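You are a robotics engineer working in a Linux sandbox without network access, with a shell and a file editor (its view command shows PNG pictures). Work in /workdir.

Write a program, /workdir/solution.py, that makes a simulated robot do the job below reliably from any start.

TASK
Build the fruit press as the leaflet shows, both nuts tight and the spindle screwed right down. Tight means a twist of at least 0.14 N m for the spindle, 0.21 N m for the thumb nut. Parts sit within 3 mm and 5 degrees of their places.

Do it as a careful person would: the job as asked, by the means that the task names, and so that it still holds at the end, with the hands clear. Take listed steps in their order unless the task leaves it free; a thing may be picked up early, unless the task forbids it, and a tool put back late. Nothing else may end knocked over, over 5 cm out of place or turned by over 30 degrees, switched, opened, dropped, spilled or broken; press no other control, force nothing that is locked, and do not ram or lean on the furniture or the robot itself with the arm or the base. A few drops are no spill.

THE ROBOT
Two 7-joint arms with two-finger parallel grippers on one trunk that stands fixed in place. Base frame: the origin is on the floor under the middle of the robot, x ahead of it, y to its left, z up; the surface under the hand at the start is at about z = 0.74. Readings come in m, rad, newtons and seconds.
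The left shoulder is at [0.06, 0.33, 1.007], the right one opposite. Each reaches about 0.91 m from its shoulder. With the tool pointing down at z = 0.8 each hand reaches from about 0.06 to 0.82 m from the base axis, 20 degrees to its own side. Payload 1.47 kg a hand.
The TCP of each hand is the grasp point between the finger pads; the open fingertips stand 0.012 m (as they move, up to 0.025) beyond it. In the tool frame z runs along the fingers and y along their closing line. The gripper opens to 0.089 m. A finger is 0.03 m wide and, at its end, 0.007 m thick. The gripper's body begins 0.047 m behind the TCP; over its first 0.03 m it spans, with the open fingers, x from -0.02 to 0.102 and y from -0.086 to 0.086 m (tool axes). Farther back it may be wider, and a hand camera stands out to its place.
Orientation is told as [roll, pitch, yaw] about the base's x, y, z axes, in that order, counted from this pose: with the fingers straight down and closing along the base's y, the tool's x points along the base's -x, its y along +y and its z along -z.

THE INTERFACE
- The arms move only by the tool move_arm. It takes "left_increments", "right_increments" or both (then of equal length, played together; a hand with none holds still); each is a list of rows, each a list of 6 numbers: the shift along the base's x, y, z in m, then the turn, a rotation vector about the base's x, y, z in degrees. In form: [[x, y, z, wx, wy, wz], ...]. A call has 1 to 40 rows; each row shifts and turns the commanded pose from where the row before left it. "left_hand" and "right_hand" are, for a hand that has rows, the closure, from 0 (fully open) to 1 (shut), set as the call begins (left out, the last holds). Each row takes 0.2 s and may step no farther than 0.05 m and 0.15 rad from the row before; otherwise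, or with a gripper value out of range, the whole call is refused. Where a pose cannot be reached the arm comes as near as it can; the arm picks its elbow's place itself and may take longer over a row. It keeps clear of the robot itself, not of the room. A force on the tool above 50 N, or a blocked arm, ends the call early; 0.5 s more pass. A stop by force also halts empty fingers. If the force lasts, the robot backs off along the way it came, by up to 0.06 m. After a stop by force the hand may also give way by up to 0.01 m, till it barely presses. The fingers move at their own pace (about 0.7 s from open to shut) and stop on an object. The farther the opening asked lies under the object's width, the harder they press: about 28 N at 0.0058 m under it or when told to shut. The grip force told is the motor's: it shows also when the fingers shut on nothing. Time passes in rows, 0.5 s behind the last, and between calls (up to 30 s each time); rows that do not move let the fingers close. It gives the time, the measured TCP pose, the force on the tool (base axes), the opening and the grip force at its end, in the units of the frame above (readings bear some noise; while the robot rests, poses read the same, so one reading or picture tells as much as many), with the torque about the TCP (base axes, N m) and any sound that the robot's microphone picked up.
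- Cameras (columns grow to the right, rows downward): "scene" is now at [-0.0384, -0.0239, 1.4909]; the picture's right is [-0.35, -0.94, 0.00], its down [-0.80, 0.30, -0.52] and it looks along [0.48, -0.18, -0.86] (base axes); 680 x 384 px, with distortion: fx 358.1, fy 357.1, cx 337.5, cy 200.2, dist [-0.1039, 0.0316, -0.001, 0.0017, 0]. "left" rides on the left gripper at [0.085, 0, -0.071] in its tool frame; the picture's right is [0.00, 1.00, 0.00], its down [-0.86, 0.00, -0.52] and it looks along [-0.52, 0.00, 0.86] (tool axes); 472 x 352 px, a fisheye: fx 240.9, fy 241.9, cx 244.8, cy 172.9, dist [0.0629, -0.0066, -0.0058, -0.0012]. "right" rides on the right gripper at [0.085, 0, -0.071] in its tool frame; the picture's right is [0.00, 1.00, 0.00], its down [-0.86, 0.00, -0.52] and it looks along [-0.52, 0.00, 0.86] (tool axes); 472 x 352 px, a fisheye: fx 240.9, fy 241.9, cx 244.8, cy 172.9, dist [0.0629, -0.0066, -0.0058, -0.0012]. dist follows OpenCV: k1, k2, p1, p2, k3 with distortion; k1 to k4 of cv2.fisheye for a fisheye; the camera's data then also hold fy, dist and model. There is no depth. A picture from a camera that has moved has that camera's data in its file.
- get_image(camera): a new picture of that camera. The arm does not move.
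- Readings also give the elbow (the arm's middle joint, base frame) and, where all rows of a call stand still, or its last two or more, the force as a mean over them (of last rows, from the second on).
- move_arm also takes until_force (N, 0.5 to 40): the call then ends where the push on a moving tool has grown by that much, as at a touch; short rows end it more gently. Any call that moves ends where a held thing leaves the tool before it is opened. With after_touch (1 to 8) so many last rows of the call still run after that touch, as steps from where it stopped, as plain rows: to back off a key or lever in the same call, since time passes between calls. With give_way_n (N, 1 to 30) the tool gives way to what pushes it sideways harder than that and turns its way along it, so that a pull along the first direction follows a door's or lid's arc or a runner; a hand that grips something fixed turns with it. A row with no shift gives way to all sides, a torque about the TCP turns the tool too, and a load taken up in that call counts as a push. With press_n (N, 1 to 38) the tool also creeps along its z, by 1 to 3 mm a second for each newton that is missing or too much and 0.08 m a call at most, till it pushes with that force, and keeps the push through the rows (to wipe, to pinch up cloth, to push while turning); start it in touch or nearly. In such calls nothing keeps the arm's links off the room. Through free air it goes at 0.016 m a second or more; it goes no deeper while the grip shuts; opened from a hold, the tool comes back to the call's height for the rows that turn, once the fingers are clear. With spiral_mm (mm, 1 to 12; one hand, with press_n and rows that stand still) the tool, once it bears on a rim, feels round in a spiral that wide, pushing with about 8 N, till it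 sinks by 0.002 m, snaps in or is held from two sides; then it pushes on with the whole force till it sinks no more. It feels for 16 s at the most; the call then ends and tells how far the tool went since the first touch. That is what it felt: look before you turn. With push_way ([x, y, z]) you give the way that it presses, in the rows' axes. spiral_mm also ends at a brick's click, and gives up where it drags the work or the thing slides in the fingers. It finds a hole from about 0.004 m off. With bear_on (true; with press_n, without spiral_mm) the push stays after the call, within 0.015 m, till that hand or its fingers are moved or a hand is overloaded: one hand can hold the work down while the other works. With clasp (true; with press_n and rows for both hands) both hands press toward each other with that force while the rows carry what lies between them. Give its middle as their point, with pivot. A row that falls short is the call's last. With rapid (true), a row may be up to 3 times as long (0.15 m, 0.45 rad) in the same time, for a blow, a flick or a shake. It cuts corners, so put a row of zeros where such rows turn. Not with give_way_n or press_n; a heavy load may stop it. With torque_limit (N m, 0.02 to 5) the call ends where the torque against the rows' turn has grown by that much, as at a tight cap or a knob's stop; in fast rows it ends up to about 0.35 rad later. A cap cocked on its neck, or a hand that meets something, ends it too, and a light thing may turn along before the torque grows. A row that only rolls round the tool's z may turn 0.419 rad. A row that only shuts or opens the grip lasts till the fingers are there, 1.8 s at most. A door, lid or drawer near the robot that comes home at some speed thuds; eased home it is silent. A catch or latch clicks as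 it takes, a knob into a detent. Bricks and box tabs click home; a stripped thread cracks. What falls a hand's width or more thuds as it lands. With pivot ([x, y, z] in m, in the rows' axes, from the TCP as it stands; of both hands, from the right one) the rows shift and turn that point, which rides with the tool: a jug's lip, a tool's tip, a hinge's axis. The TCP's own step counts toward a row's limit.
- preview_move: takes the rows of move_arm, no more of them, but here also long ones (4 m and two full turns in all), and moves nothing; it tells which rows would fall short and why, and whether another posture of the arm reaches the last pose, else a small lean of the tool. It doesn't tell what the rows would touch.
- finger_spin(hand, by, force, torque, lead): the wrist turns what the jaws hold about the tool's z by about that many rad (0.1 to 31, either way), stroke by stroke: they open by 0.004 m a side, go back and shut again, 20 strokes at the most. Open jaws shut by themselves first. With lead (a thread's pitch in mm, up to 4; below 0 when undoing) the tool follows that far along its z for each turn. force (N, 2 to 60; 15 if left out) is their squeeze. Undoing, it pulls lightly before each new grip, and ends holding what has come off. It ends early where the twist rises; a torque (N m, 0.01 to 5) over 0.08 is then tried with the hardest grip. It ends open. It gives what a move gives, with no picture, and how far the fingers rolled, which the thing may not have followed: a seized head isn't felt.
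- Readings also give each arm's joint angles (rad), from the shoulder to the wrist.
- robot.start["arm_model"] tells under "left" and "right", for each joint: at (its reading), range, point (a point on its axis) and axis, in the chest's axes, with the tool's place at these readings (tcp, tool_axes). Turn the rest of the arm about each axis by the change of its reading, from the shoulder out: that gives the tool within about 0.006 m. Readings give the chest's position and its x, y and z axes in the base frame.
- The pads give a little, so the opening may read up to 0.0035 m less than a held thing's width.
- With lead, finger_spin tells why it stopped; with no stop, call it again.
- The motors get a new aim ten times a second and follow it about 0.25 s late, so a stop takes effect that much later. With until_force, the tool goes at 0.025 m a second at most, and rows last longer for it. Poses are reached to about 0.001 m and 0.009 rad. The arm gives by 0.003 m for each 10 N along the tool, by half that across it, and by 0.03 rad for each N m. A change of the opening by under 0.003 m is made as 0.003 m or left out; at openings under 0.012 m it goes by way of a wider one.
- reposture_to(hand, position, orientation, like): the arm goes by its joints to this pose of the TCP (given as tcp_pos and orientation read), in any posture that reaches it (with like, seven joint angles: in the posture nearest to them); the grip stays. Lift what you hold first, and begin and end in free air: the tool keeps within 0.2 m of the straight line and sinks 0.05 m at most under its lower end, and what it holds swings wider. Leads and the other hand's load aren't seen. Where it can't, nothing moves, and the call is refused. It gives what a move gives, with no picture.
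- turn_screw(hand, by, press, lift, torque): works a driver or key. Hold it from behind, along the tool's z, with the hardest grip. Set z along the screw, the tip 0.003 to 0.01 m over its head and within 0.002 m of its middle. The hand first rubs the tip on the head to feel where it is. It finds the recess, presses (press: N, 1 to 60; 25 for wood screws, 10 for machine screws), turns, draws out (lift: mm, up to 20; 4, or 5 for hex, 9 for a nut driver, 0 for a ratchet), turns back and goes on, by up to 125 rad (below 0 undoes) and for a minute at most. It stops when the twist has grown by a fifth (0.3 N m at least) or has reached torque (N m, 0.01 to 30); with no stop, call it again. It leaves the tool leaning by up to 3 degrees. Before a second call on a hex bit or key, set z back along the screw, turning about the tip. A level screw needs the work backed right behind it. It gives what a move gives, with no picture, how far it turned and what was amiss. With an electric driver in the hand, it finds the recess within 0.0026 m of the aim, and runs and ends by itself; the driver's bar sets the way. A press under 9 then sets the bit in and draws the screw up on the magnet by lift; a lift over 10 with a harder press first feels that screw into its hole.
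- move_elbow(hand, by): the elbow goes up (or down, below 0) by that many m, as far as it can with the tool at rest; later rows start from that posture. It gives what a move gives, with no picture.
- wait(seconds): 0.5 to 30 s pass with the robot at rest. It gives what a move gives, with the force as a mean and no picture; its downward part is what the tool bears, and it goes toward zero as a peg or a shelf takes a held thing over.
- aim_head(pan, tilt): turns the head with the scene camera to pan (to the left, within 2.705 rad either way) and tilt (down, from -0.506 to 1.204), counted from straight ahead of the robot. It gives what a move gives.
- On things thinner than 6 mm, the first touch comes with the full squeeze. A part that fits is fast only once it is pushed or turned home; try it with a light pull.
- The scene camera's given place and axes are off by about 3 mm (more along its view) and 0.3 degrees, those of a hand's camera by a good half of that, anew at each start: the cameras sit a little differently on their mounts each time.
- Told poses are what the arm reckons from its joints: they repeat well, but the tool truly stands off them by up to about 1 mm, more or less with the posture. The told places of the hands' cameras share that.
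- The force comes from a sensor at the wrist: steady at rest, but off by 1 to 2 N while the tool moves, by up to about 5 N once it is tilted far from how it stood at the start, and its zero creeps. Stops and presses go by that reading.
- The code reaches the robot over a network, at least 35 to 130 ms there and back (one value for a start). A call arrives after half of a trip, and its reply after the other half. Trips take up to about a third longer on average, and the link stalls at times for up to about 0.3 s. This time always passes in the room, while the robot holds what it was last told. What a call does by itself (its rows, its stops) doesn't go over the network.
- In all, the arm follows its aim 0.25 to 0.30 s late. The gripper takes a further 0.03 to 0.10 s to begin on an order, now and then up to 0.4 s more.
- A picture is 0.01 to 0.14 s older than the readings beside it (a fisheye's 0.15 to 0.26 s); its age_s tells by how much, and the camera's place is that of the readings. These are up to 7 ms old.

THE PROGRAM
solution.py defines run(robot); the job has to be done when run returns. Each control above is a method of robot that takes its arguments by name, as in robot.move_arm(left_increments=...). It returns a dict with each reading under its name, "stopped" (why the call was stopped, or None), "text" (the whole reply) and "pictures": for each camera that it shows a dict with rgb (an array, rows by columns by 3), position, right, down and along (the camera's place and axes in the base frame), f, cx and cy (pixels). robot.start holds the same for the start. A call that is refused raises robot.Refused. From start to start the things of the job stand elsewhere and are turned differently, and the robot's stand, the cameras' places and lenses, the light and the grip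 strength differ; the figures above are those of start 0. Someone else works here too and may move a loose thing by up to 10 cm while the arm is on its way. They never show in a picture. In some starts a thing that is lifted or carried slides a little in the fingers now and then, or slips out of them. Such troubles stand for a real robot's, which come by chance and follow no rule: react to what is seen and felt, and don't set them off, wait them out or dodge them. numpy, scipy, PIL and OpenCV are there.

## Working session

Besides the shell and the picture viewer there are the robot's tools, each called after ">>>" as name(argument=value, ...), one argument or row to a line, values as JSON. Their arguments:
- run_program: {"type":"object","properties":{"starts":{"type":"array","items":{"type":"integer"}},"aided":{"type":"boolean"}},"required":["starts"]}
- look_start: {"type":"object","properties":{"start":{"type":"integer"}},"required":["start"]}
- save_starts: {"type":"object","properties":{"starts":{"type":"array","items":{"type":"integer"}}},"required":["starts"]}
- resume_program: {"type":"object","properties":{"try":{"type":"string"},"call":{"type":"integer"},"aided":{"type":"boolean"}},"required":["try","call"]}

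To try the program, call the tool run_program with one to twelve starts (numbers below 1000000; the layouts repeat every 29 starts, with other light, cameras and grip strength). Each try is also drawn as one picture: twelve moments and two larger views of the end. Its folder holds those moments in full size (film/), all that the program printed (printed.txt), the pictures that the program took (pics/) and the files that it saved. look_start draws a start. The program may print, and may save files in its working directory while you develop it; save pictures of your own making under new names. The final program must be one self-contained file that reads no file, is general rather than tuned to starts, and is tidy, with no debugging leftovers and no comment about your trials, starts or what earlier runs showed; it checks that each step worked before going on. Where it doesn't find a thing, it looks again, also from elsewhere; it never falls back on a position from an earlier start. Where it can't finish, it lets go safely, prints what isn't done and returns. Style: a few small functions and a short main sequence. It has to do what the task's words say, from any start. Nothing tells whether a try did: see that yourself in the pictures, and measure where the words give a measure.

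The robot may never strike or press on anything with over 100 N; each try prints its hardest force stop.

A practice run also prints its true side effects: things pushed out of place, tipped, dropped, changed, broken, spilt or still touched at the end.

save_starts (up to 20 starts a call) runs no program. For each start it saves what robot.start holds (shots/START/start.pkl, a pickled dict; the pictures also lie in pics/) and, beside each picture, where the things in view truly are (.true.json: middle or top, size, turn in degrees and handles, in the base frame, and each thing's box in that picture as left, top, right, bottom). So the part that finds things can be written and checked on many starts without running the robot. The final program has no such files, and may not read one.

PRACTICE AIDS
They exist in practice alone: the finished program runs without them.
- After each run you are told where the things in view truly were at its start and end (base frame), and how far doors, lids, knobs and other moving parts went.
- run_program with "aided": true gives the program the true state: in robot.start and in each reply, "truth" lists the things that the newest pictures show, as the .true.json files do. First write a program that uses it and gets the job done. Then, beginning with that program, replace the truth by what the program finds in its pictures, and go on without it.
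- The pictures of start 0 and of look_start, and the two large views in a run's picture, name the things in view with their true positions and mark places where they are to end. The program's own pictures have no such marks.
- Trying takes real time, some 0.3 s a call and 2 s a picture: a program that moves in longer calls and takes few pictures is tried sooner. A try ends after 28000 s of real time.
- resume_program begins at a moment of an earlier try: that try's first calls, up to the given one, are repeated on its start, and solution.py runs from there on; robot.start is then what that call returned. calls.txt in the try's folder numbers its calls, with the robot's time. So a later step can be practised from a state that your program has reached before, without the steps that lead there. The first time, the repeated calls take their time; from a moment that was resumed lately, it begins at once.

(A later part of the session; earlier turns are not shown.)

View /workdir/dev/a.png

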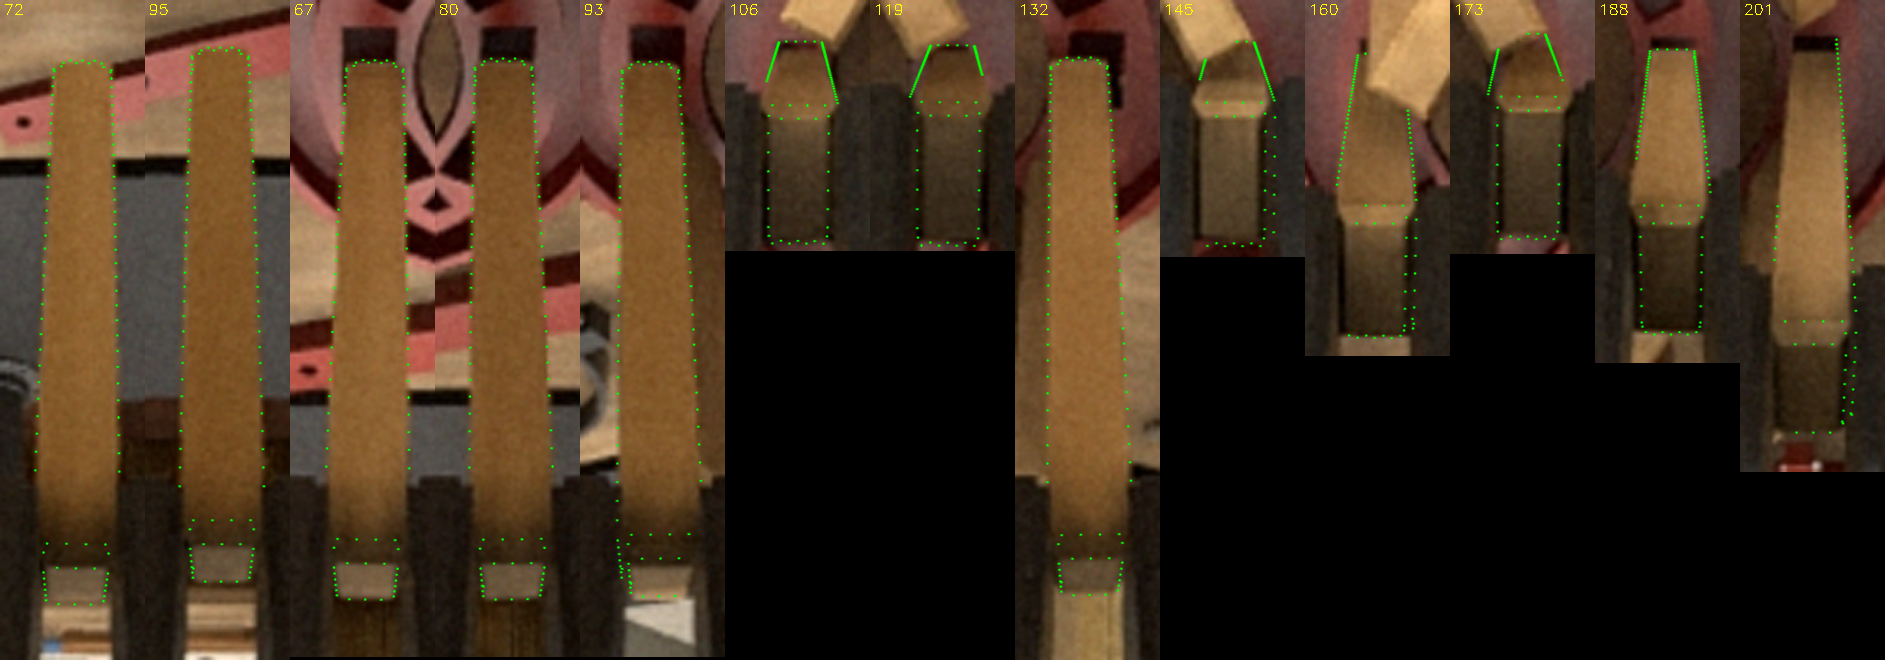

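```bash
cd /workdir && wc -l src/*.py dev/*.py && cat src/geometry.py src/parts.py
```

```text
  149 src/geometry.py
  141 src/hand.py
   38 src/parts.py
  179 src/plan.py
   68 src/search.py
  186 src/steps.py
  119 src/vision.py
   27 dev/cam.py
   30 dev/common.py
   13 dev/e1.py
   11 dev/e2.py
   23 dev/fits.py
   21 dev/g1.py
    6 dev/g2.py
   26 dev/g3.py
   12 dev/g4.py
   60 dev/geofit.py
   50 dev/hooks.py
   42 dev/lib0.py
   15 dev/mont.py
    9 dev/sv.py
   12 dev/t1.py
   18 dev/t2.py
   32 dev/t3.py
   48 dev/tri.py
 1335 total
import dataclasses
import functools
import itertools

import cv2
import numpy as np
from scipy.spatial.transform import Rotation

MM = 0.001


class Trouble(Exception):
    """A step did not go as it should."""


# ---------------------------------------------------------------- frames and shapes

def frame(at=(0, 0, 0), turn=(0, 0, 0)):
    """A pose as a 4x4 matrix, from a place and a rotation vector in degrees."""
    pose = np.eye(4)
    pose[:3, :3] = Rotation.from_rotvec(turn, degrees=True).as_matrix()
    pose[:3, 3] = at
    return pose


def yawed(degrees):
    return frame(turn=(0, 0, degrees))


def shifted(pose, x=0.0, y=0.0, z=0.0):
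    return frame((x, y, z)) @ pose


def inverse(pose):
    return np.linalg.inv(pose)


def apply(pose, points):
    return np.asarray(points) @ pose[:3, :3].T + pose[:3, 3]


def turn_of(pose):
    return Rotation.from_matrix(pose[:3, :3]).as_rotvec(degrees=True)


def around(radius, degrees, z=0):
    return radius * np.cos(np.radians(degrees)), radius * np.sin(np.radians(degrees)), z


def bearing_of(vector):
    return np.degrees(np.arctan2(vector[1], vector[0]))


def wrapped(degrees):
    return (degrees + 180) % 360 - 180


def apart(one, other):
    return np.linalg.norm(one[:3, 3] - other[:3, 3])


def both(make):
    return [make(-1), make(1)]


class Solid:
    """A box or a rod, or a hole of that form, within a part. Sizes and places are in mm."""

    def __init__(self, size, heights, at=(0, 0, 0), turn=(0, 0, 0), hole=False, seen=True):
        self.round, self.hole, self.seen = np.isscalar(size), hole, seen
        self.half = np.r_[np.broadcast_to(size, 2), heights[1] - heights[0]] * MM / 2
        self.pose = frame(np.multiply(at, MM), turn) @ frame((0, 0, np.mean(heights) * MM))
        self.back = inverse(self.pose)

    def distance(self, points):
        over = np.abs(self.back[:3, :3] @ points.T + self.back[:3, 3:])
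        over = [np.hypot(*over[:2]), over[2]] if self.round else over
        over = over - self.half[int(self.round):, None]
        return np.sqrt((np.maximum(over, 0) ** 2).sum(0)) + np.minimum(over.max(0), 0)

    def edges(self, eye, step):
        """Points along the edges and the outline seen from the eye, and their directions."""
        points, ways, lines = [], [], []
        if self.round:
            radius, height = self.half[1:]
            angle = np.linspace(0, 2 * np.pi, max(12, round(6.3 * radius / step)), endpoint=False)
            for z in (-height, height):
                points.append(np.c_[radius * np.cos(angle), radius * np.sin(angle), 0 * angle + z])
                ways.append(np.c_[-np.sin(angle), np.cos(angle), 0 * angle])
            x, y, _ = apply(self.back, eye)
            spread = np.degrees(np.arccos(radius / max(radius, np.hypot(x, y))))
            if not self.hole:
                lines = both(lambda s: (around(radius, bearing_of((x, y)) + s * spread), 2))
        else:
            for axis, a, b in itertools.product(range(3), (-1, 1), (-1, 1)):
                lines.append((np.roll([0, a, b], axis) * self.half, axis))
        for middle, axis in lines:
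            count = max(1, round(2 * self.half[axis] / step))
            along = (2 * np.arange(count) + 1 - count) / (count + 0.5) * self.half[axis]
            points.append(middle + np.outer(along, np.eye(3)[axis]))
            ways.append(np.tile(np.eye(3)[axis], (count, 1)))
        return apply(self.pose, np.vstack(points)), np.vstack(ways) @ self.pose[:3, :3].T


class Shape:
    """Solids and holes, taken in their order. `points` lie along all of its edges."""

    def __init__(self, *solids):
        self.solids = solids
        points = np.vstack([solid.edges(eye, 4 * MM)[0] for solid in solids for eye in np.diag((9, 9, 0))[:1 + solid.round]])
        self.low, self.high, self.radius = points.min(0), points.max(0), np.linalg.norm(points, axis=1).max()
        self.points = points[np.abs(self.distance(points)) < 0.2 * MM]

    def distance(self, points, horizon=0.02):
        """The signed distance of points from the shape, up to a horizon."""
        near = np.all((points > self.low - horizon) & (points < self.high + horizon), -1)
        result, close = np.full(near.shape, float(horizon)), points[near]
        gaps = result[near]
        for solid in self.solids if len(close) else ():
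            own = solid.distance(close)
            gaps = np.maximum(gaps, -own) if solid.hole else np.minimum(gaps, own)
        result[near] = gaps
        return result

    def edges(self, eye, step):
        points, ways = map(np.vstack, zip(*(solid.edges(eye, step) for solid in self.solids if solid.seen)))
        real = np.abs(self.distance(points)) < 0.2 * MM
        return points[real], ways[real]


def hidden(eye, points, bodies):
    """Which points lie behind one of the bodies, given as (shape, pose) pairs."""
    length = np.linalg.norm(eye - points, axis=1, keepdims=True)
    steps = np.c_[np.arange(1, 30, 2) * MM + 0 * length, 0.032 + np.linspace(0, 1, 70) * (length - 0.07)]
    rays = points[:, None] + (steps / length)[..., None] * (eye - points)[:, None]
    behind = np.zeros(len(points), bool)
    for shape, pose in bodies:
        behind[~behind] = shape.distance(apply(inverse(pose), rays[~behind]), 0).min(1) < -0.2 * MM
    return behind


def gap(shape, pose, bodies):
    """The least distance between a shape and the bodies, below 0 where they overlap."""
    gaps = [0.02]
    for other, place in bodies:
        if apart(pose, place) < shape.radius + other.radius + 0.02:
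            gaps += [other.distance(apply(inverse(place) @ pose, shape.points)).min(),
                     shape.distance(apply(inverse(pose) @ place, other.points)).min()]
    return min(gaps)


# ---------------------------------------------------------------- the kit

TABLE_Z = 0.74
BASE = Shape(*both(lambda s: Solid((100, 40), (0, 7), (0, s * 94, 0))),
             *both(lambda s: Solid((40, 24), (7, 32), (0, s * 100, 0))),
             Solid((30, 22), (28, 37), (-101, 0, 0), seen=False),
             Solid(176, (30, 46)), Solid(168, (34, 47), hole=True),
             Solid(136, (34, 50)), Solid(90, (34, 50), hole=True),
             *[Solid((12.6, 22.6), (34, 50), around(55, a), (0, 0, a), hole=True) for a in range(0, 360, 30)],
             *both(lambda s: Solid(14, (32, 184), (0, s * 100, 0))),
             *both(lambda s: Solid(7, (184, 214), (0, s * 100, 0))))
PLATE = Shape(Solid(87, (0, 14)), Solid(24, (14, 42)))
BLOCK = Shape(Solid(44.7, (0, 131)), Solid(25, (-1, 29), hole=True, seen=False))
STAVE_SIZES = ((22, 12), (3, 107)), ((19, 9), (0, 110))
STAVE = Shape(*[Solid(*sizes) for sizes in STAVE_SIZES])
LUGS = both(lambda s: Solid((20, 14), (2, 18), (s * 74, 0, 0)))
BLACK_HOOP = Shape(*LUGS, Solid(134, (0, 18)), Solid(126, (0, 18), hole=True))
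RED_HOOP = Shape(*LUGS, Solid(132, (0, 21)), Solid(126, (0, 18), hole=True), Solid(100, (17, 21), hole=True))
BAR = Shape(Solid((232, 32), (0, 16)), Solid(14.5, (0, 16), hole=True),
            *both(lambda s: Solid(8.4, (0, 16), (s * 100, 0, 0), hole=True)))
NUT = Shape(Solid(18, (0, 6), seen=False), Solid(28, (6, 18)), Solid(8, (0, 18), hole=True))
SPINDLE = Shape(Solid(13, (0, 48)), Solid(22, (48, 68)), Solid(12, (-45, 45), (0, 0, 58), (0, 90, 0)))
HOLDER = Shape(Solid((70, 60), (0, 30)), Solid(15, (4, 30), hole=True))
POCKETS = [frame((x * MM, y * MM, 6 * MM)) for x in range(-85, 86, 34) for y in (-36, 36)]
RACK = Shape(Solid((222, 108), (0, 17)), *[Solid((23, 13), (0, 11), p[:3, 3] / MM, hole=True) for p in POCKETS])
FULL_RACK = Shape(*RACK.solids, *[Solid(*sizes, p[:3, 3] / MM) for p in POCKETS for sizes in STAVE_SIZES])
LEAFLET = Shape(Solid((60, 450), (0, 370), (26, 0, -15), (0, 30, 0)))

# Bounds of redness, blueness and brightness, counted from the table's.
RED = (0.3, 3), (-0.6, 1), (-3, 1)
BLACK = (-1, -0.08), (0.08, 2), (-3, -0.2)
STEEL = (-1, -0.08), (0.12, 2), (-0.3, 3)
PAPER = (-1, -0.08), (0.12, 2), (0.2, 3)
BRASS = (-0.05, 0.3), (-3, -0.3), (-1, 3)
DARK_WOOD = (0.06, 0.3), (-0.45, -0.06), (-1, 0.4)
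PALE_WOOD = (0, 0.25), (-0.45, -0.06), (-0.3, 1)
```

```bash
cd /workdir && cat src/vision.py src/search.py
```

```text
# ---------------------------------------------------------------- pictures

def table_grid(low, high, step):
    xs, ys = np.meshgrid(np.arange(low[0], high[0], step), np.arange(low[1], high[1], step), indexing="ij")
    return np.stack([xs, ys, 0 * xs + TABLE_Z], -1)


class View:
    """A picture with its camera. `blockers` are the (shape, pose) pairs that ride in front of it."""

    def __init__(self, picture, mount, blockers):
        self.lens, self.mount, self.blockers = picture, mount, blockers
        self.told = frame(picture["position"])
        axes = np.array([picture[name] for name in ("right", "down", "along")]).T
        self.told[:3, :3] = Rotation.from_matrix(axes).as_matrix()
        self.image = cv2.GaussianBlur(picture["rgb"].astype(np.float32), (0, 0), 0.6)
        self.images = [self.image]
        red, green, blue = np.moveaxis(np.log(self.image + 6), -1, 0)
        self.tones = np.stack([red - green, blue - green, green], -1)
        pixels = self.project(table_grid((0.25, -0.75), (0.85, 0.4), 0.01))
        self.tones -= np.median(self.sample(pixels, self.tones)[self.sample(pixels, self.clear()) > 0.5], 0)

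    @property
    def pose(self):
        return self.told @ self.mount

    def project(self, points, camera=None):
        x, y, z = np.moveaxis(apply(inverse(self.pose if camera is None else camera), points), -1, 0)
        radius = np.hypot(x, y) + 1e-9
        angle = np.minimum(np.arctan2(radius, z), 1.3)
        scale = angle * np.polyval([*self.lens["dist"][::-1], 1], angle ** 2) / radius
        return np.stack([self.lens["cx"] + self.lens["f"] * x * scale, self.lens["cy"] + self.lens["fy"] * y * scale], -1)

    def inside(self, pixels, margin=6):
        return np.all((pixels > margin) & (pixels < np.subtract(self.image.shape[1::-1], margin)), -1)

    def sample(self, pixels, image):
        return cv2.remap(image, pixels.astype(np.float32), None, cv2.INTER_LINEAR, borderMode=cv2.BORDER_CONSTANT)

    def clear(self, others=()):
        """A mask of the pixels that show neither the hand nor one of the other bodies."""
        mask = np.pad(np.ones(np.subtract(self.image.shape[:2], 8), np.float32), 4)
        for shape, pose in [*self.blockers, *others]:
            for solid in [solid for solid in shape.solids if solid.distance(apply(inverse(pose), [self.pose[:3, 3]])) > 0.03]:
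                pixels = self.project(apply(pose, solid.edges(np.ones(3), 5 * MM)[0]))
                if not solid.hole and self.inside(pixels).any():
                    cv2.fillConvexPoly(mask, cv2.convexHull(np.int32(pixels[self.inside(pixels, -40)] + 0.5)), 0)
        return cv2.erode(mask, np.ones((3, 3)))

    def outline(self, shape, pose, others, step):
        """The edge points of a shape that this picture should show, in the shape's own frame."""
        eye = self.pose[:3, 3]
        points, ways = shape.edges(apply(inverse(pose), eye), step)
        keep = self.inside(self.project(apply(pose, points)))
        keep[keep] = ~hidden(eye, apply(pose, points[keep]), [(shape, pose), *self.blockers, *others])
        return points[keep], ways[keep]

    def nearest_edges(self, pixels, normals, reach):
        """For each pixel, how far along its normal an edge lies in all images, and how clear it is."""
        offsets = np.arange(-reach - 1, reach + 1.1, 0.5)
        line = pixels[:, None] + offsets[:, None] * normals[:, None]
        along = normals[:, None, ::-1] * (1, -1)
        profile = np.mean([[self.sample(line + side * along, image) for image in self.images] for side in (-1.2, 0, 1.2)], 0)
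        slope = (np.linalg.norm(profile[:, :, 2:] - profile[:, :, :-2], axis=-1) / (profile.mean((2, 3))[..., None] + 30)).min(0)
        before, here, after = slope[:, :-2], slope[:, 1:-1], slope[:, 2:]
        peaks = np.where((here >= before) & (here > after), here, 0)
        best = np.argmax(np.sqrt(peaks) * np.exp(-(offsets[2:-2] / reach) ** 2), axis=1)
        before, here, after, peak = (a[np.arange(len(best)), best] for a in (before, here, after, peaks))
        between = np.clip(0.25 * (before - after) / np.minimum(before - 2 * here + after, -1e-6), -0.25, 0.25)
        return offsets[2:-2][best] + between, np.clip((peak - 0.02) / 0.06, 0, 1)


def adjust(views, shape, model, spread, others, start, reaches):
    """Find the values for which model(view, values), a pose and a camera, lays a shape's edges on
    those in the pictures. Returns them and how well the edges that fix them show, from 0 to 1."""
    values, step = np.array(start, float), np.linalg.norm(shape.high - shape.low) / 70
    outlines = [(view, *view.outline(shape, model(view, values)[0], others, step)) for view in views]
    outlines = [outline for outline in outlines if len(outline[1]) > 5]
    if not outlines:
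        return values, 0.0

    def pixels_of(view, points, change=0):
        pose, camera = model(view, values + change)
        return view.project(apply(pose, points), camera)

    for reach in reaches:
        rows = []
        for view, points, ways in outlines:
            pixels = pixels_of(view, points)
            normals = (pixels_of(view, points + ways * step) - pixels)[:, ::-1] * (1, -1)
            spacing = np.linalg.norm(normals, axis=1, keepdims=True) + 1e-9
            normals /= spacing
            slopes = [((pixels_of(view, points, change / 100) - pixels) * normals).sum(1) * 100 for change in np.diag(spread)]
            rows.append(np.column_stack([*view.nearest_edges(pixels, normals, reach), np.minimum(spacing, 2), *slopes]))
        gaps, clarity, share, slopes = np.split(np.vstack(rows), [1, 2, 3], axis=1)
        change, so_far, prior = np.zeros((len(spread), 1)), (values / np.maximum(spread, 1e-9))[:, None], np.eye(len(spread))
        for _ in range(6):
            weighted = slopes * share * clarity / (1 + ((gaps - slopes @ change) / (0.3 * reach)) ** 2)
            change = np.linalg.solve(weighted.T @ slopes + prior, weighted.T @ gaps - so_far)
        values = values + change[:, 0] * spread
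    leverage = (share * slopes @ np.linalg.inv(slopes.T @ (share * slopes) + prior) * slopes).sum(1, keepdims=True)
    return values, float(np.average(clarity * np.exp(-(gaps - slopes @ change) ** 2), weights=leverage))


def nudged(pose, values, pivot):
    """A pose shifted (mm) and turned (degrees) in the axes of a pivot."""
    return pivot @ frame(values[:3] * MM, values[3:6]) @ inverse(pivot) @ pose


def fit(views, shape, pose, others, spread, pivot=(0, 0, 0), starts=((0,) * 6,), reaches=(4, 3, 2, 1.5, 1.5)):
    """The pose near the given one that matches the pictures best, and how well it does. `spread` tells how
    far it may be off along and about its own axes, through the pivot."""
    pivot = pose @ frame(pivot)
    tries = [adjust(views, shape, lambda view, v: (nudged(pose, v, pivot), view.pose), spread, others, start, reaches)
             for start in starts]
    values, match = max(tries, key=lambda found: found[1] - 0.01 * np.linalg.norm(found[0] / np.maximum(spread, 1e-9)))
    return nudged(pose, values, pivot), match


def top_view(views, masks, grid, colour):
    """Likeness to a colour and the edges' doubled direction on a level grid, over all views."""
    (low, high), likeness, edges, total = np.transpose(colour), 0, 0, 0.02
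    for view, mask in zip(views, masks):
        pixels, way = view.project(grid), view.pose[:3, 3] - grid
        weight = view.sample(pixels, mask) * (0.1 * way[..., 2] / np.linalg.norm(way, axis=-1) ** 3) ** 1.5
        tones = view.sample(pixels, view.tones)
        down, across = np.gradient(tones * (1.5, 1.5, 1), axis=(0, 1))
        square = ((down + 1j * across) ** 2).sum(-1)
        likeness += weight * np.clip(np.minimum(tones - low, high - tones) / (0.06, 0.08, 0.2) + 0.5, 0, 1).prod(-1)
        edges += weight * square / (np.abs(square) + 0.05 ** 2)
        total += weight
    return likeness / total, edges / total


def stencils(shape, rest, step):
    """For each level of a shape seen from above: its height, where its colour and its edges lie."""
    sky = np.array([0, 0, 99.0])
    points, ways = shape.edges(apply(inverse(rest), sky), step / 2)
    points, ways = apply(rest, points), ways @ rest[:3, :3].T
    lifted = apply(inverse(rest), points[:, None] + np.outer(np.arange(3, 40, 3) * MM, (0, 0, 1)))
    top = (np.abs(ways[:, 2]) < 0.5) & (shape.distance(lifted)[:, 0] > 0.15 * MM) & (shape.distance(lifted).min(1) > 0)
    points, ways = points[top], ways[top]
    span = int(np.hypot(*points[:, :2].T).max() / step) + 6
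    patch = table_grid((-span * step,) * 2, ((span + 0.5) * step,) * 2, step) * (1, 1, 0)
    levels, found = np.round(points[:, 2] / (7 * MM)), []
    for level in [level for level in set(levels) if np.mean(levels == level) > 0.05]:
        here, height = levels == level, points[levels == level, 2].mean()
        below, above = (shape.distance(apply(inverse(rest), patch + (0, 0, height + z))) for z in (-MM, 12 * MM))
        edges = np.zeros(below.shape, complex)
        np.add.at(edges, tuple((points[here, :2] / step + span).round().astype(int).T), -(ways[here] @ (1, -1j, 0)) ** 2)
        inner, outer = (below < 0) & (above > 0), (below > 3 * MM) & (below < 9 * MM)
        found.append((height, here.mean() * (inner / max(1, inner.sum()) - outer / outer.sum()), edges / len(points)))
    return found


def search(views, shape, colour, rest, yaws, low, high, others=(), count=3, step=2 * MM):
    """The poses on the table where a shape's colour and edges show best, with their scores."""
    grid, masks = table_grid(low, high, step), [view.clear(others) for view in views]
    scores = np.zeros((len(yaws), *grid.shape[:2]), np.float32)
    for height, paint, rim in stencils(shape, rest, step):
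        likeness, edges = top_view(views, masks, grid + (0, 0, height), colour)
        for score, yaw in zip(scores, yaws):
            turn = cv2.getRotationMatrix2D((len(rim) // 2,) * 2, float(yaw), 1)
            turned = rim * np.exp(-2j * np.radians(yaw))
            for layer, kernel in ((likeness, paint / 2), (edges.real, turned.real), (edges.imag, -turned.imag)):
                kernel = cv2.warpAffine(np.float32(kernel), turn, kernel.shape)
                score += cv2.filter2D(np.float32(layer), -1, kernel, borderType=cv2.BORDER_CONSTANT)
    best, turn, found = scores.max(0), scores.argmax(0), []
    for _ in range(count):
        at = np.unravel_index(best.argmax(), best.shape)
        found.append((float(best[at]), frame(grid[at], (0, 0, yaws[turn[at]])) @ rest))
        best[np.linalg.norm(grid - grid[at], axis=-1) < 0.02] = -1
    return found


def leaflet_foot(views, low, high, step=4 * MM):
    """The middle of the edge that the leaflet stands on, facing away from the robot."""
    grid = table_grid(low, high, step)
    paper = top_view(views, [view.clear() for view in views], grid, PAPER)[0] > 0.5
    blobs = cv2.findContours(np.uint8(paper), cv2.RETR_EXTERNAL, cv2.CHAIN_APPROX_NONE)[0]
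    corners = cv2.approxPolyDP(cv2.convexHull(max(blobs, key=cv2.contourArea)), 3, True)[:, 0]
    corners = grid[corners[:, 1], corners[:, 0]]
    sides = [(a, b) for a, b in zip(corners, np.roll(corners, 1, 0)) if abs(a[1] - b[1]) > 0.15]
    a, b = sorted(min(sides, key=lambda side: side[0][0] + side[1][0]), key=lambda corner: corner[1])
    return frame((a + b) / 2, (0, 0, bearing_of(b - a) - 90))
```

```bash
cd /workdir && cat src/hand.py src/plan.py
```

```text
# ---------------------------------------------------------------- the hands

FULL_OPENING = 88.8 * MM
FULL_STRETCH = 0.637
DOWN = frame(turn=(0, 180, 0))
STILL = [0.0] * 6


def aimed(at, bearing=0.0, lean=0.0):
    """A tool pose, fingers down, its camera side toward a bearing and leaning to that side."""
    return frame(at, (0, 0, bearing + 180)) @ frame(turn=(0, -lean, 0)) @ DOWN


def backed(pose, distance):
    return pose @ frame((0, 0, -distance))


def tilt_of(pose):
    return np.degrees(np.arccos(np.clip(-pose[2, 2], -1, 1)))


def finger_reach(opening):
    """How far the fingertips stand beyond the TCP."""
    return np.sqrt(0.055 ** 2 - (opening / 2 - 0.009) ** 2) - 0.030


@functools.cache
def gripper(opening):
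    """The shape of the gripper in the tool frame."""
    half, tip = opening / MM / 2, finger_reach(opening) / MM
    solids = [Solid((40, 110), (-65, -46)), Solid((56, 124), (-95, -65)), Solid((74, 110), (-150, -95)),
              Solid(84, (-250, -150)), Solid((30, 36), (-135, -88), (-45, 0, 0)),
              Solid((32, 30), (-95, -62), (86, 0, 0)), Solid((50, 14), (-125, -95), (55, 0, 0))]
    for width, thickness, start, end in ((30, 7, 40, 0), (18, 14.5, 36, 6), (28, 19, 48, 36),
                                         (22, 27, 55, 48), (22, 43, 85, 55)):
        solids += both(lambda s: Solid((width, thickness), (tip - start, tip - end), (0, s * (half + thickness / 2), 0)))
    return Shape(*solids)


class Hand:
    """One arm with its gripper and camera. `latest` holds the robot's newest readings."""

    def __init__(self, robot, side, latest):
        self.robot, self.side, self.latest = robot, side, latest
        self.sign = 1 if side == "left" else -1
        self.shoulder = np.array([0.06, self.sign * 0.33, 1.007])
        self.mount = None

    def call(self, control, **arguments):
        reply = getattr(self.robot, control)(**arguments)
        self.latest.update(reply)
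        return reply

    def read(self, name):
        return np.array(self.latest[f"{self.side}_{name}"])

    @property
    def pose(self):
        turn = Rotation.from_euler("xyz", self.read("orientation")).as_rotvec(degrees=True)
        return frame(self.read("tcp_pos"), turn) @ DOWN

    def wrist(self, pose):
        """For a tool pose: how far the arm stretches, and how far its last joint turns."""
        way = (0, 0, -0.247) - apply(inverse(pose), self.shoulder)
        return np.hypot(way[2], np.hypot(way[0], way[1]) - 0.076), bearing_of(way)

    def within_reach(self, pose):
        """The pose, drawn toward the shoulder as far as the arm's length demands."""
        inward = (self.shoulder - apply(pose, (0, 0, -0.247))) * (1, 1, 0)
        for _ in range(4):
            pose = frame(inward / np.linalg.norm(inward) * max(0, self.wrist(pose)[0] - FULL_STRETCH)) @ pose
        return pose

    def split(self, pose):
        """A pose as radius and heading from the shoulder, height, swing from the vertical and twist."""
        axis, way = np.cross((0, 0, -1), pose[:3, 2]), pose[:3, 3] - self.shoulder
        swing = axis / (np.linalg.norm(axis) + 1e-12) * tilt_of(pose)
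        natural = bearing_of(apply(pose, (0, 0, -0.247)) - self.shoulder) + self.wrist(pose)[1]
        twist = natural + wrapped(bearing_of((frame(turn=-swing) @ pose)[:3, 0]) - natural)
        return np.r_[np.hypot(*way[:2]), bearing_of(way), pose[2, 3], swing, twist]

    def rows(self, poses, step, turn):
        """The increments that lead from where the tool is through the poses, in arcs about the shoulder."""
        path = [self.pose]
        for pose in poses:
            start, end = self.split(path[-1]), self.split(pose)
            change = np.abs(end - start)
            length = np.linalg.norm(change[:3] * (1, np.radians(max(start[0], end[0])), 1))
            count = int(max(length / step, (np.linalg.norm(change[3:6]) + change[6]) / turn)) + 1
            for state in np.linspace(start, end, count + 1)[1:]:
                at = self.shoulder * (1, 1, 0) + around(*state[:3])
                path.append(frame(at, state[3:6]) @ aimed((0, 0, 0), state[6]))
        return [[*map(float, b[:3, 3] - a[:3, 3]), *map(float, turn_of(b @ inverse(a)))] for a, b in zip(path, path[1:])]

    def play(self, rows, opening=None, **options):
        """Run rows. Returns why they were stopped, if they were."""
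        if opening is not None:
            options[f"{self.side}_hand"] = float(np.clip(1 - opening / FULL_OPENING, 0, 1))
        for first in range(0, len(rows), 40):
            reply = self.call("move_arm", **{f"{self.side}_increments": rows[first:first + 40]}, **options)
            if any("out of reach" in key for key in reply):
                raise Trouble(f"the {self.side} arm fell short")
            if reply["stopped"]:
                return reply["stopped"]
        return None

    def move(self, *poses, pace=1.0, opening=None):
        """Move through free air and come to rest."""
        stopped = self.play(self.rows(poses, 0.048 * pace, 8.4 * pace) + [STILL], opening, rapid=pace > 1)
        if stopped:
            raise Trouble(stopped)

    def line_up(self, pose, point):
        """Move to a pose so closely that a point, which rides with the tool there, is in its place."""
        for _ in range(4):
            self.move(pose)
            if np.linalg.norm((apply(self.pose @ inverse(pose), point) - point)[:2]) < 0.3 * MM:
                return

    def creep(self, pose, force, step=5 * MM):
        """Move slowly till a touch. Returns how far short of the pose that was."""
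        self.play(self.rows([pose], step, 2), until_force=force)
        return apart(self.pose, pose)

    def grip(self, opening):
        self.play([STILL], opening)
        return float(self.read("grip_width"))

    def reposture(self, pose):
        """Go to a pose with the elbow up and the wrist mid-range."""
        heading, twist = np.radians(self.split(pose)[[1, 6]])
        self.call("reposture_to", hand=self.side, position=pose[:3, 3].tolist(),
                  orientation=Rotation.from_matrix((pose @ DOWN)[:3, :3]).as_euler("xyz").tolist(),
                  like=[-self.sign * heading, 0, 0, 1.8, 0, 1.0, self.sign * (twist - heading)])

    def look(self):
        picture = self.call("get_image", camera=self.side)["pictures"][self.side]
        mount = np.eye(4) if self.mount is None else self.mount
        return View(picture, mount, [(gripper(round(max(0, self.read("grip_width") - 1.5 * MM), 3)), self.pose)])


# ---------------------------------------------------------------- things and how to hold them

APPROACH = 55 * MM
UPRIGHT = np.eye(4)


@dataclasses.dataclass(eq=False)
class Grip:
    """The tool's pose in a part's frame, the part's width there, and how awkward it is."""
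    pose: np.ndarray
    width: float
    cost: float

    @property
    def wide(self):
        return round(self.width + 14 * MM, 3)

    @property
    def loose(self):
        return round(self.width + 5 * MM, 3)


def pinch(width, x, z, lean, bearing=0, cost=0.0):
    """A grip whose fingers point at (x, 0) and whose lowest corner is at the height z, in mm."""
    tip = np.array([x, 0, z + 15 * abs(np.sin(np.radians(lean)))]) * MM
    return Grip(backed(aimed(tip, bearing, lean), finger_reach(width * MM)), width * MM, cost + (lean / 45) ** 2)


LEANS = range(-45, 46, 15)
PLATE_GRIPS = [pinch(24, 0, 17, lean) for lean in LEANS]
BLOCK_GRIPS = [pinch(44, -lean / 5, 100, lean) for lean in LEANS]
STAVE_GRIPS = [pinch(12, x - lean / 4.5, 99 - abs(lean) / 20, lean, cost=abs(x) / 15) for lean in LEANS for x in (-4, 0, 4)]
HOOP_GRIPS = [pinch(14, x, 3, side * lean, 90 - 90 * side, (x - 74) / 10 - 0.8 * (lean / 45) ** 2)
              for x in (76, 80, 84) for lean in range(0, 61, 10) for side in (-1, 1)]
BAR_GRIPS = [pinch(32, x, 3, lean, cost=abs(x) / 30) for x in (-50, -25, 0, 25, 50) for lean in LEANS]
NUT_GRIPS = [pinch(28, 0, 4, 0)]
SPINDLE_GRIPS = [pinch(22, 0, 46, 0)]


@dataclasses.dataclass(eq=False)
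class Thing:
    """Something on the table. Turned by `period` degrees about its z it looks the same."""
    name: str
    shape: Shape
    colour: tuple = None
    period: int = 360
    grips: list = ()
    pose: np.ndarray = None

    @property
    def twins(self):
        return [yawed(angle) for angle in range(0, 360, self.period)]

    @property
    def yaws(self):
        return [0] if self.period < 90 else np.arange(0, self.period, np.degrees(6 * MM / self.shape.high[0]))


class Bench:
    """What is known of the table, and the hands that work at it."""

    def __init__(self, robot):
        latest = dict(robot.start)
        self.right, self.left = self.hands = [Hand(robot, side, latest) for side in ("right", "left")]
        self.busy = self.left
        self.leaflet = Thing("leaflet", LEAFLET)
        self.base = Thing("base", BASE, RED, 1)
        self.rack = Thing("rack", RACK, PALE_WOOD, 180)
        self.holder = Thing("holder", HOLDER, PALE_WOOD, 180)
        self.plate = Thing("plate", PLATE, DARK_WOOD, 15, PLATE_GRIPS)
        self.block = Thing("block", BLOCK, STEEL, 15, BLOCK_GRIPS)
        self.staves = [Thing("stave", STAVE, PALE_WOOD, 180, STAVE_GRIPS) for _ in POCKETS]
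        self.black_hoop = Thing("black hoop", BLACK_HOOP, BLACK, 180, HOOP_GRIPS)
        self.red_hoop = Thing("red hoop", RED_HOOP, RED, 180, HOOP_GRIPS)
        self.bar = Thing("crossbar", BAR, RED, 180, BAR_GRIPS)
        self.nuts = [Thing("thumb nut", NUT, BRASS, 15, NUT_GRIPS) for _ in range(2)]
        self.spindle = Thing("spindle", SPINDLE, STEEL, 180, SPINDLE_GRIPS)
        self.things = [self.leaflet, self.base, self.rack, *self.staves, self.black_hoop, self.red_hoop, self.bar,
                       self.block, self.plate, self.holder, *self.nuts, self.spindle]

    def bodies(self, *but):
        return [(thing.shape, thing.pose) for thing in self.things if thing.pose is not None and thing not in but]

    def racked(self):
        """The staves that stand in the rack."""
        return [stave for stave in self.staves if stave.pose is not None
                and any(apart(stave.pose, self.rack.pose @ pocket) < 5 * MM for pocket in POCKETS)]

    def loaded_rack(self):
        places = [(inverse(self.rack.pose) @ stave.pose)[:3, 3] / MM for stave in self.racked()]
        return Shape(*RACK.solids, *[Solid(*sizes, at) for at in places for sizes in STAVE_SIZES])

    def room(self, tool, opening, *but):
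        """How far the gripper stays from the table and from all things but the named ones."""
        shape = gripper(opening)
        return min(gap(shape, tool, self.bodies(*but)), apply(tool, shape.points)[:, 2].min() - TABLE_Z + 8 * MM)

    def sky(self, tool, load=None):
        """The pose above a tool's at which it and its load, a (thing, grip pose) pair, pass over everything."""
        low = apply(tool, gripper(0.02).points)[:, 2].min()
        if load:
            low = min(low, apply(tool @ inverse(load[1]), load[0].shape.points)[:, 2].min())
        high = max(TABLE_Z + 0.214, *(pose[2, 3] + shape.high[2] for shape, pose in self.bodies(self.leaflet, load and load[0])), 0)
        return shifted(tool, z=max(0, high + 15 * MM - low))


# ---------------------------------------------------------------- choosing a way

@dataclasses.dataclass
class Plan:
    hand: Hand
    thing: Thing
    grip: Grip
    pick: np.ndarray
    lift: list
    goal: np.ndarray


def strain(hand, tool):
    """How awkward a tool pose is for an arm. Infinite where it cannot take it."""
    stretch, twist = hand.wrist(tool)
    spread = np.linalg.norm((apply(tool, (0, 0, -0.247)) - hand.shoulder)[:2])
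    if not 0.16 < stretch <= FULL_STRETCH or abs(twist) > 155 or spread < 0.2 or tilt_of(tool) > 65:
        return np.inf
    return (twist / 180) ** 4 + (tilt_of(tool) / 90) ** 2 + max(0, stretch - 0.6) * 10 + max(0, 0.24 - stretch) * 10


def way_up(bench, hand, tool, load, aside=(0, 0)):
    """The poses from a tool's up to its sky, or None if the gripper or its load would touch something."""
    thing, grip = load
    rise, path = bench.sky(tool, (thing, grip.pose))[2, 3] - tool[2, 3], []
    for height in [*(z for z in np.cumsum(np.arange(4, 60, 5)) * MM if z < rise), rise]:
        pose = hand.within_reach(shifted(tool, *aside, height))
        allowed = min(3 * MM, np.linalg.norm((pose - tool)[:2, 3]) - 1.5 * MM)
        if gap(thing.shape, pose @ inverse(grip.pose), bench.bodies(thing)) < allowed or bench.room(pose, grip.loose, thing) < -0.5 * MM:
            return None
        path.append(pose)
    return path


def crowding(room):
    return np.inf if room < -0.5 * MM else 3 * max(0, 1 - room / (10 * MM)) ** 2


def choose(bench, things, goals, hands):
    """The easiest way to bring one of the things to one of the goals."""

    @functools.cache
    def picking(hand, thing, grip, twin):
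        tool = thing.pose @ thing.twins[twin] @ grip.pose
        room = min(bench.room(backed(tool, back), grip.wide, thing) for back in np.linspace(0, APPROACH, 3))
        asides = [(0, 0)] + [around(size, angle)[:2] for size in (0.025, 0.05) for angle in range(0, 360, 45)]
        if crowding(room) < np.inf and gap(gripper(grip.wide), tool, [(thing.shape, thing.pose)]) > 0.7 * MM:
            for aside in asides if thing is bench.bar else asides[:1]:
                if lift := way_up(bench, hand, tool, (thing, grip), aside):
                    return crowding(room), tool, lift
        return np.inf, None, None

    @functools.cache
    def placing(hand, grip, goal):
        tool = goals[goal] @ grip.pose
        cost = crowding(min(bench.room(shifted(tool, z=z), grip.loose, things[0]) for z in (0, 0.01, 0.03)))
        return cost if cost < np.inf and way_up(bench, hand, tool, (things[0], grip)) else np.inf

    options, goals = [], [goal @ twin for goal in goals for twin in things[0].twins]
    for hand, grip in itertools.product(hands, things[0].grips):
        picks = [(strain(hand, thing.pose @ twin @ grip.pose), thing, number) for thing in things for number, twin in enumerate(thing.twins)]
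        places = [(strain(hand, goal @ grip.pose), number) for number, goal in enumerate(goals)]
        options += [(grip.cost + 0.5 * (hand is not bench.busy) + pick + place, hand, grip, thing, twin, goal)
                    for (pick, thing, twin), (place, goal) in itertools.product(picks, places) if pick + place < np.inf]
    least, best = np.inf, None
    for cost, hand, grip, thing, twin, goal in sorted(options, key=lambda option: option[0]):
        if cost < least and cost + placing(hand, grip, goal) < least:
            extra, tool, lift = picking(hand, thing, grip, twin)
            if cost + placing(hand, grip, goal) + extra < least:
                least, best = cost + placing(hand, grip, goal) + extra, Plan(hand, thing, grip, tool, lift, goals[goal])
    return best
```

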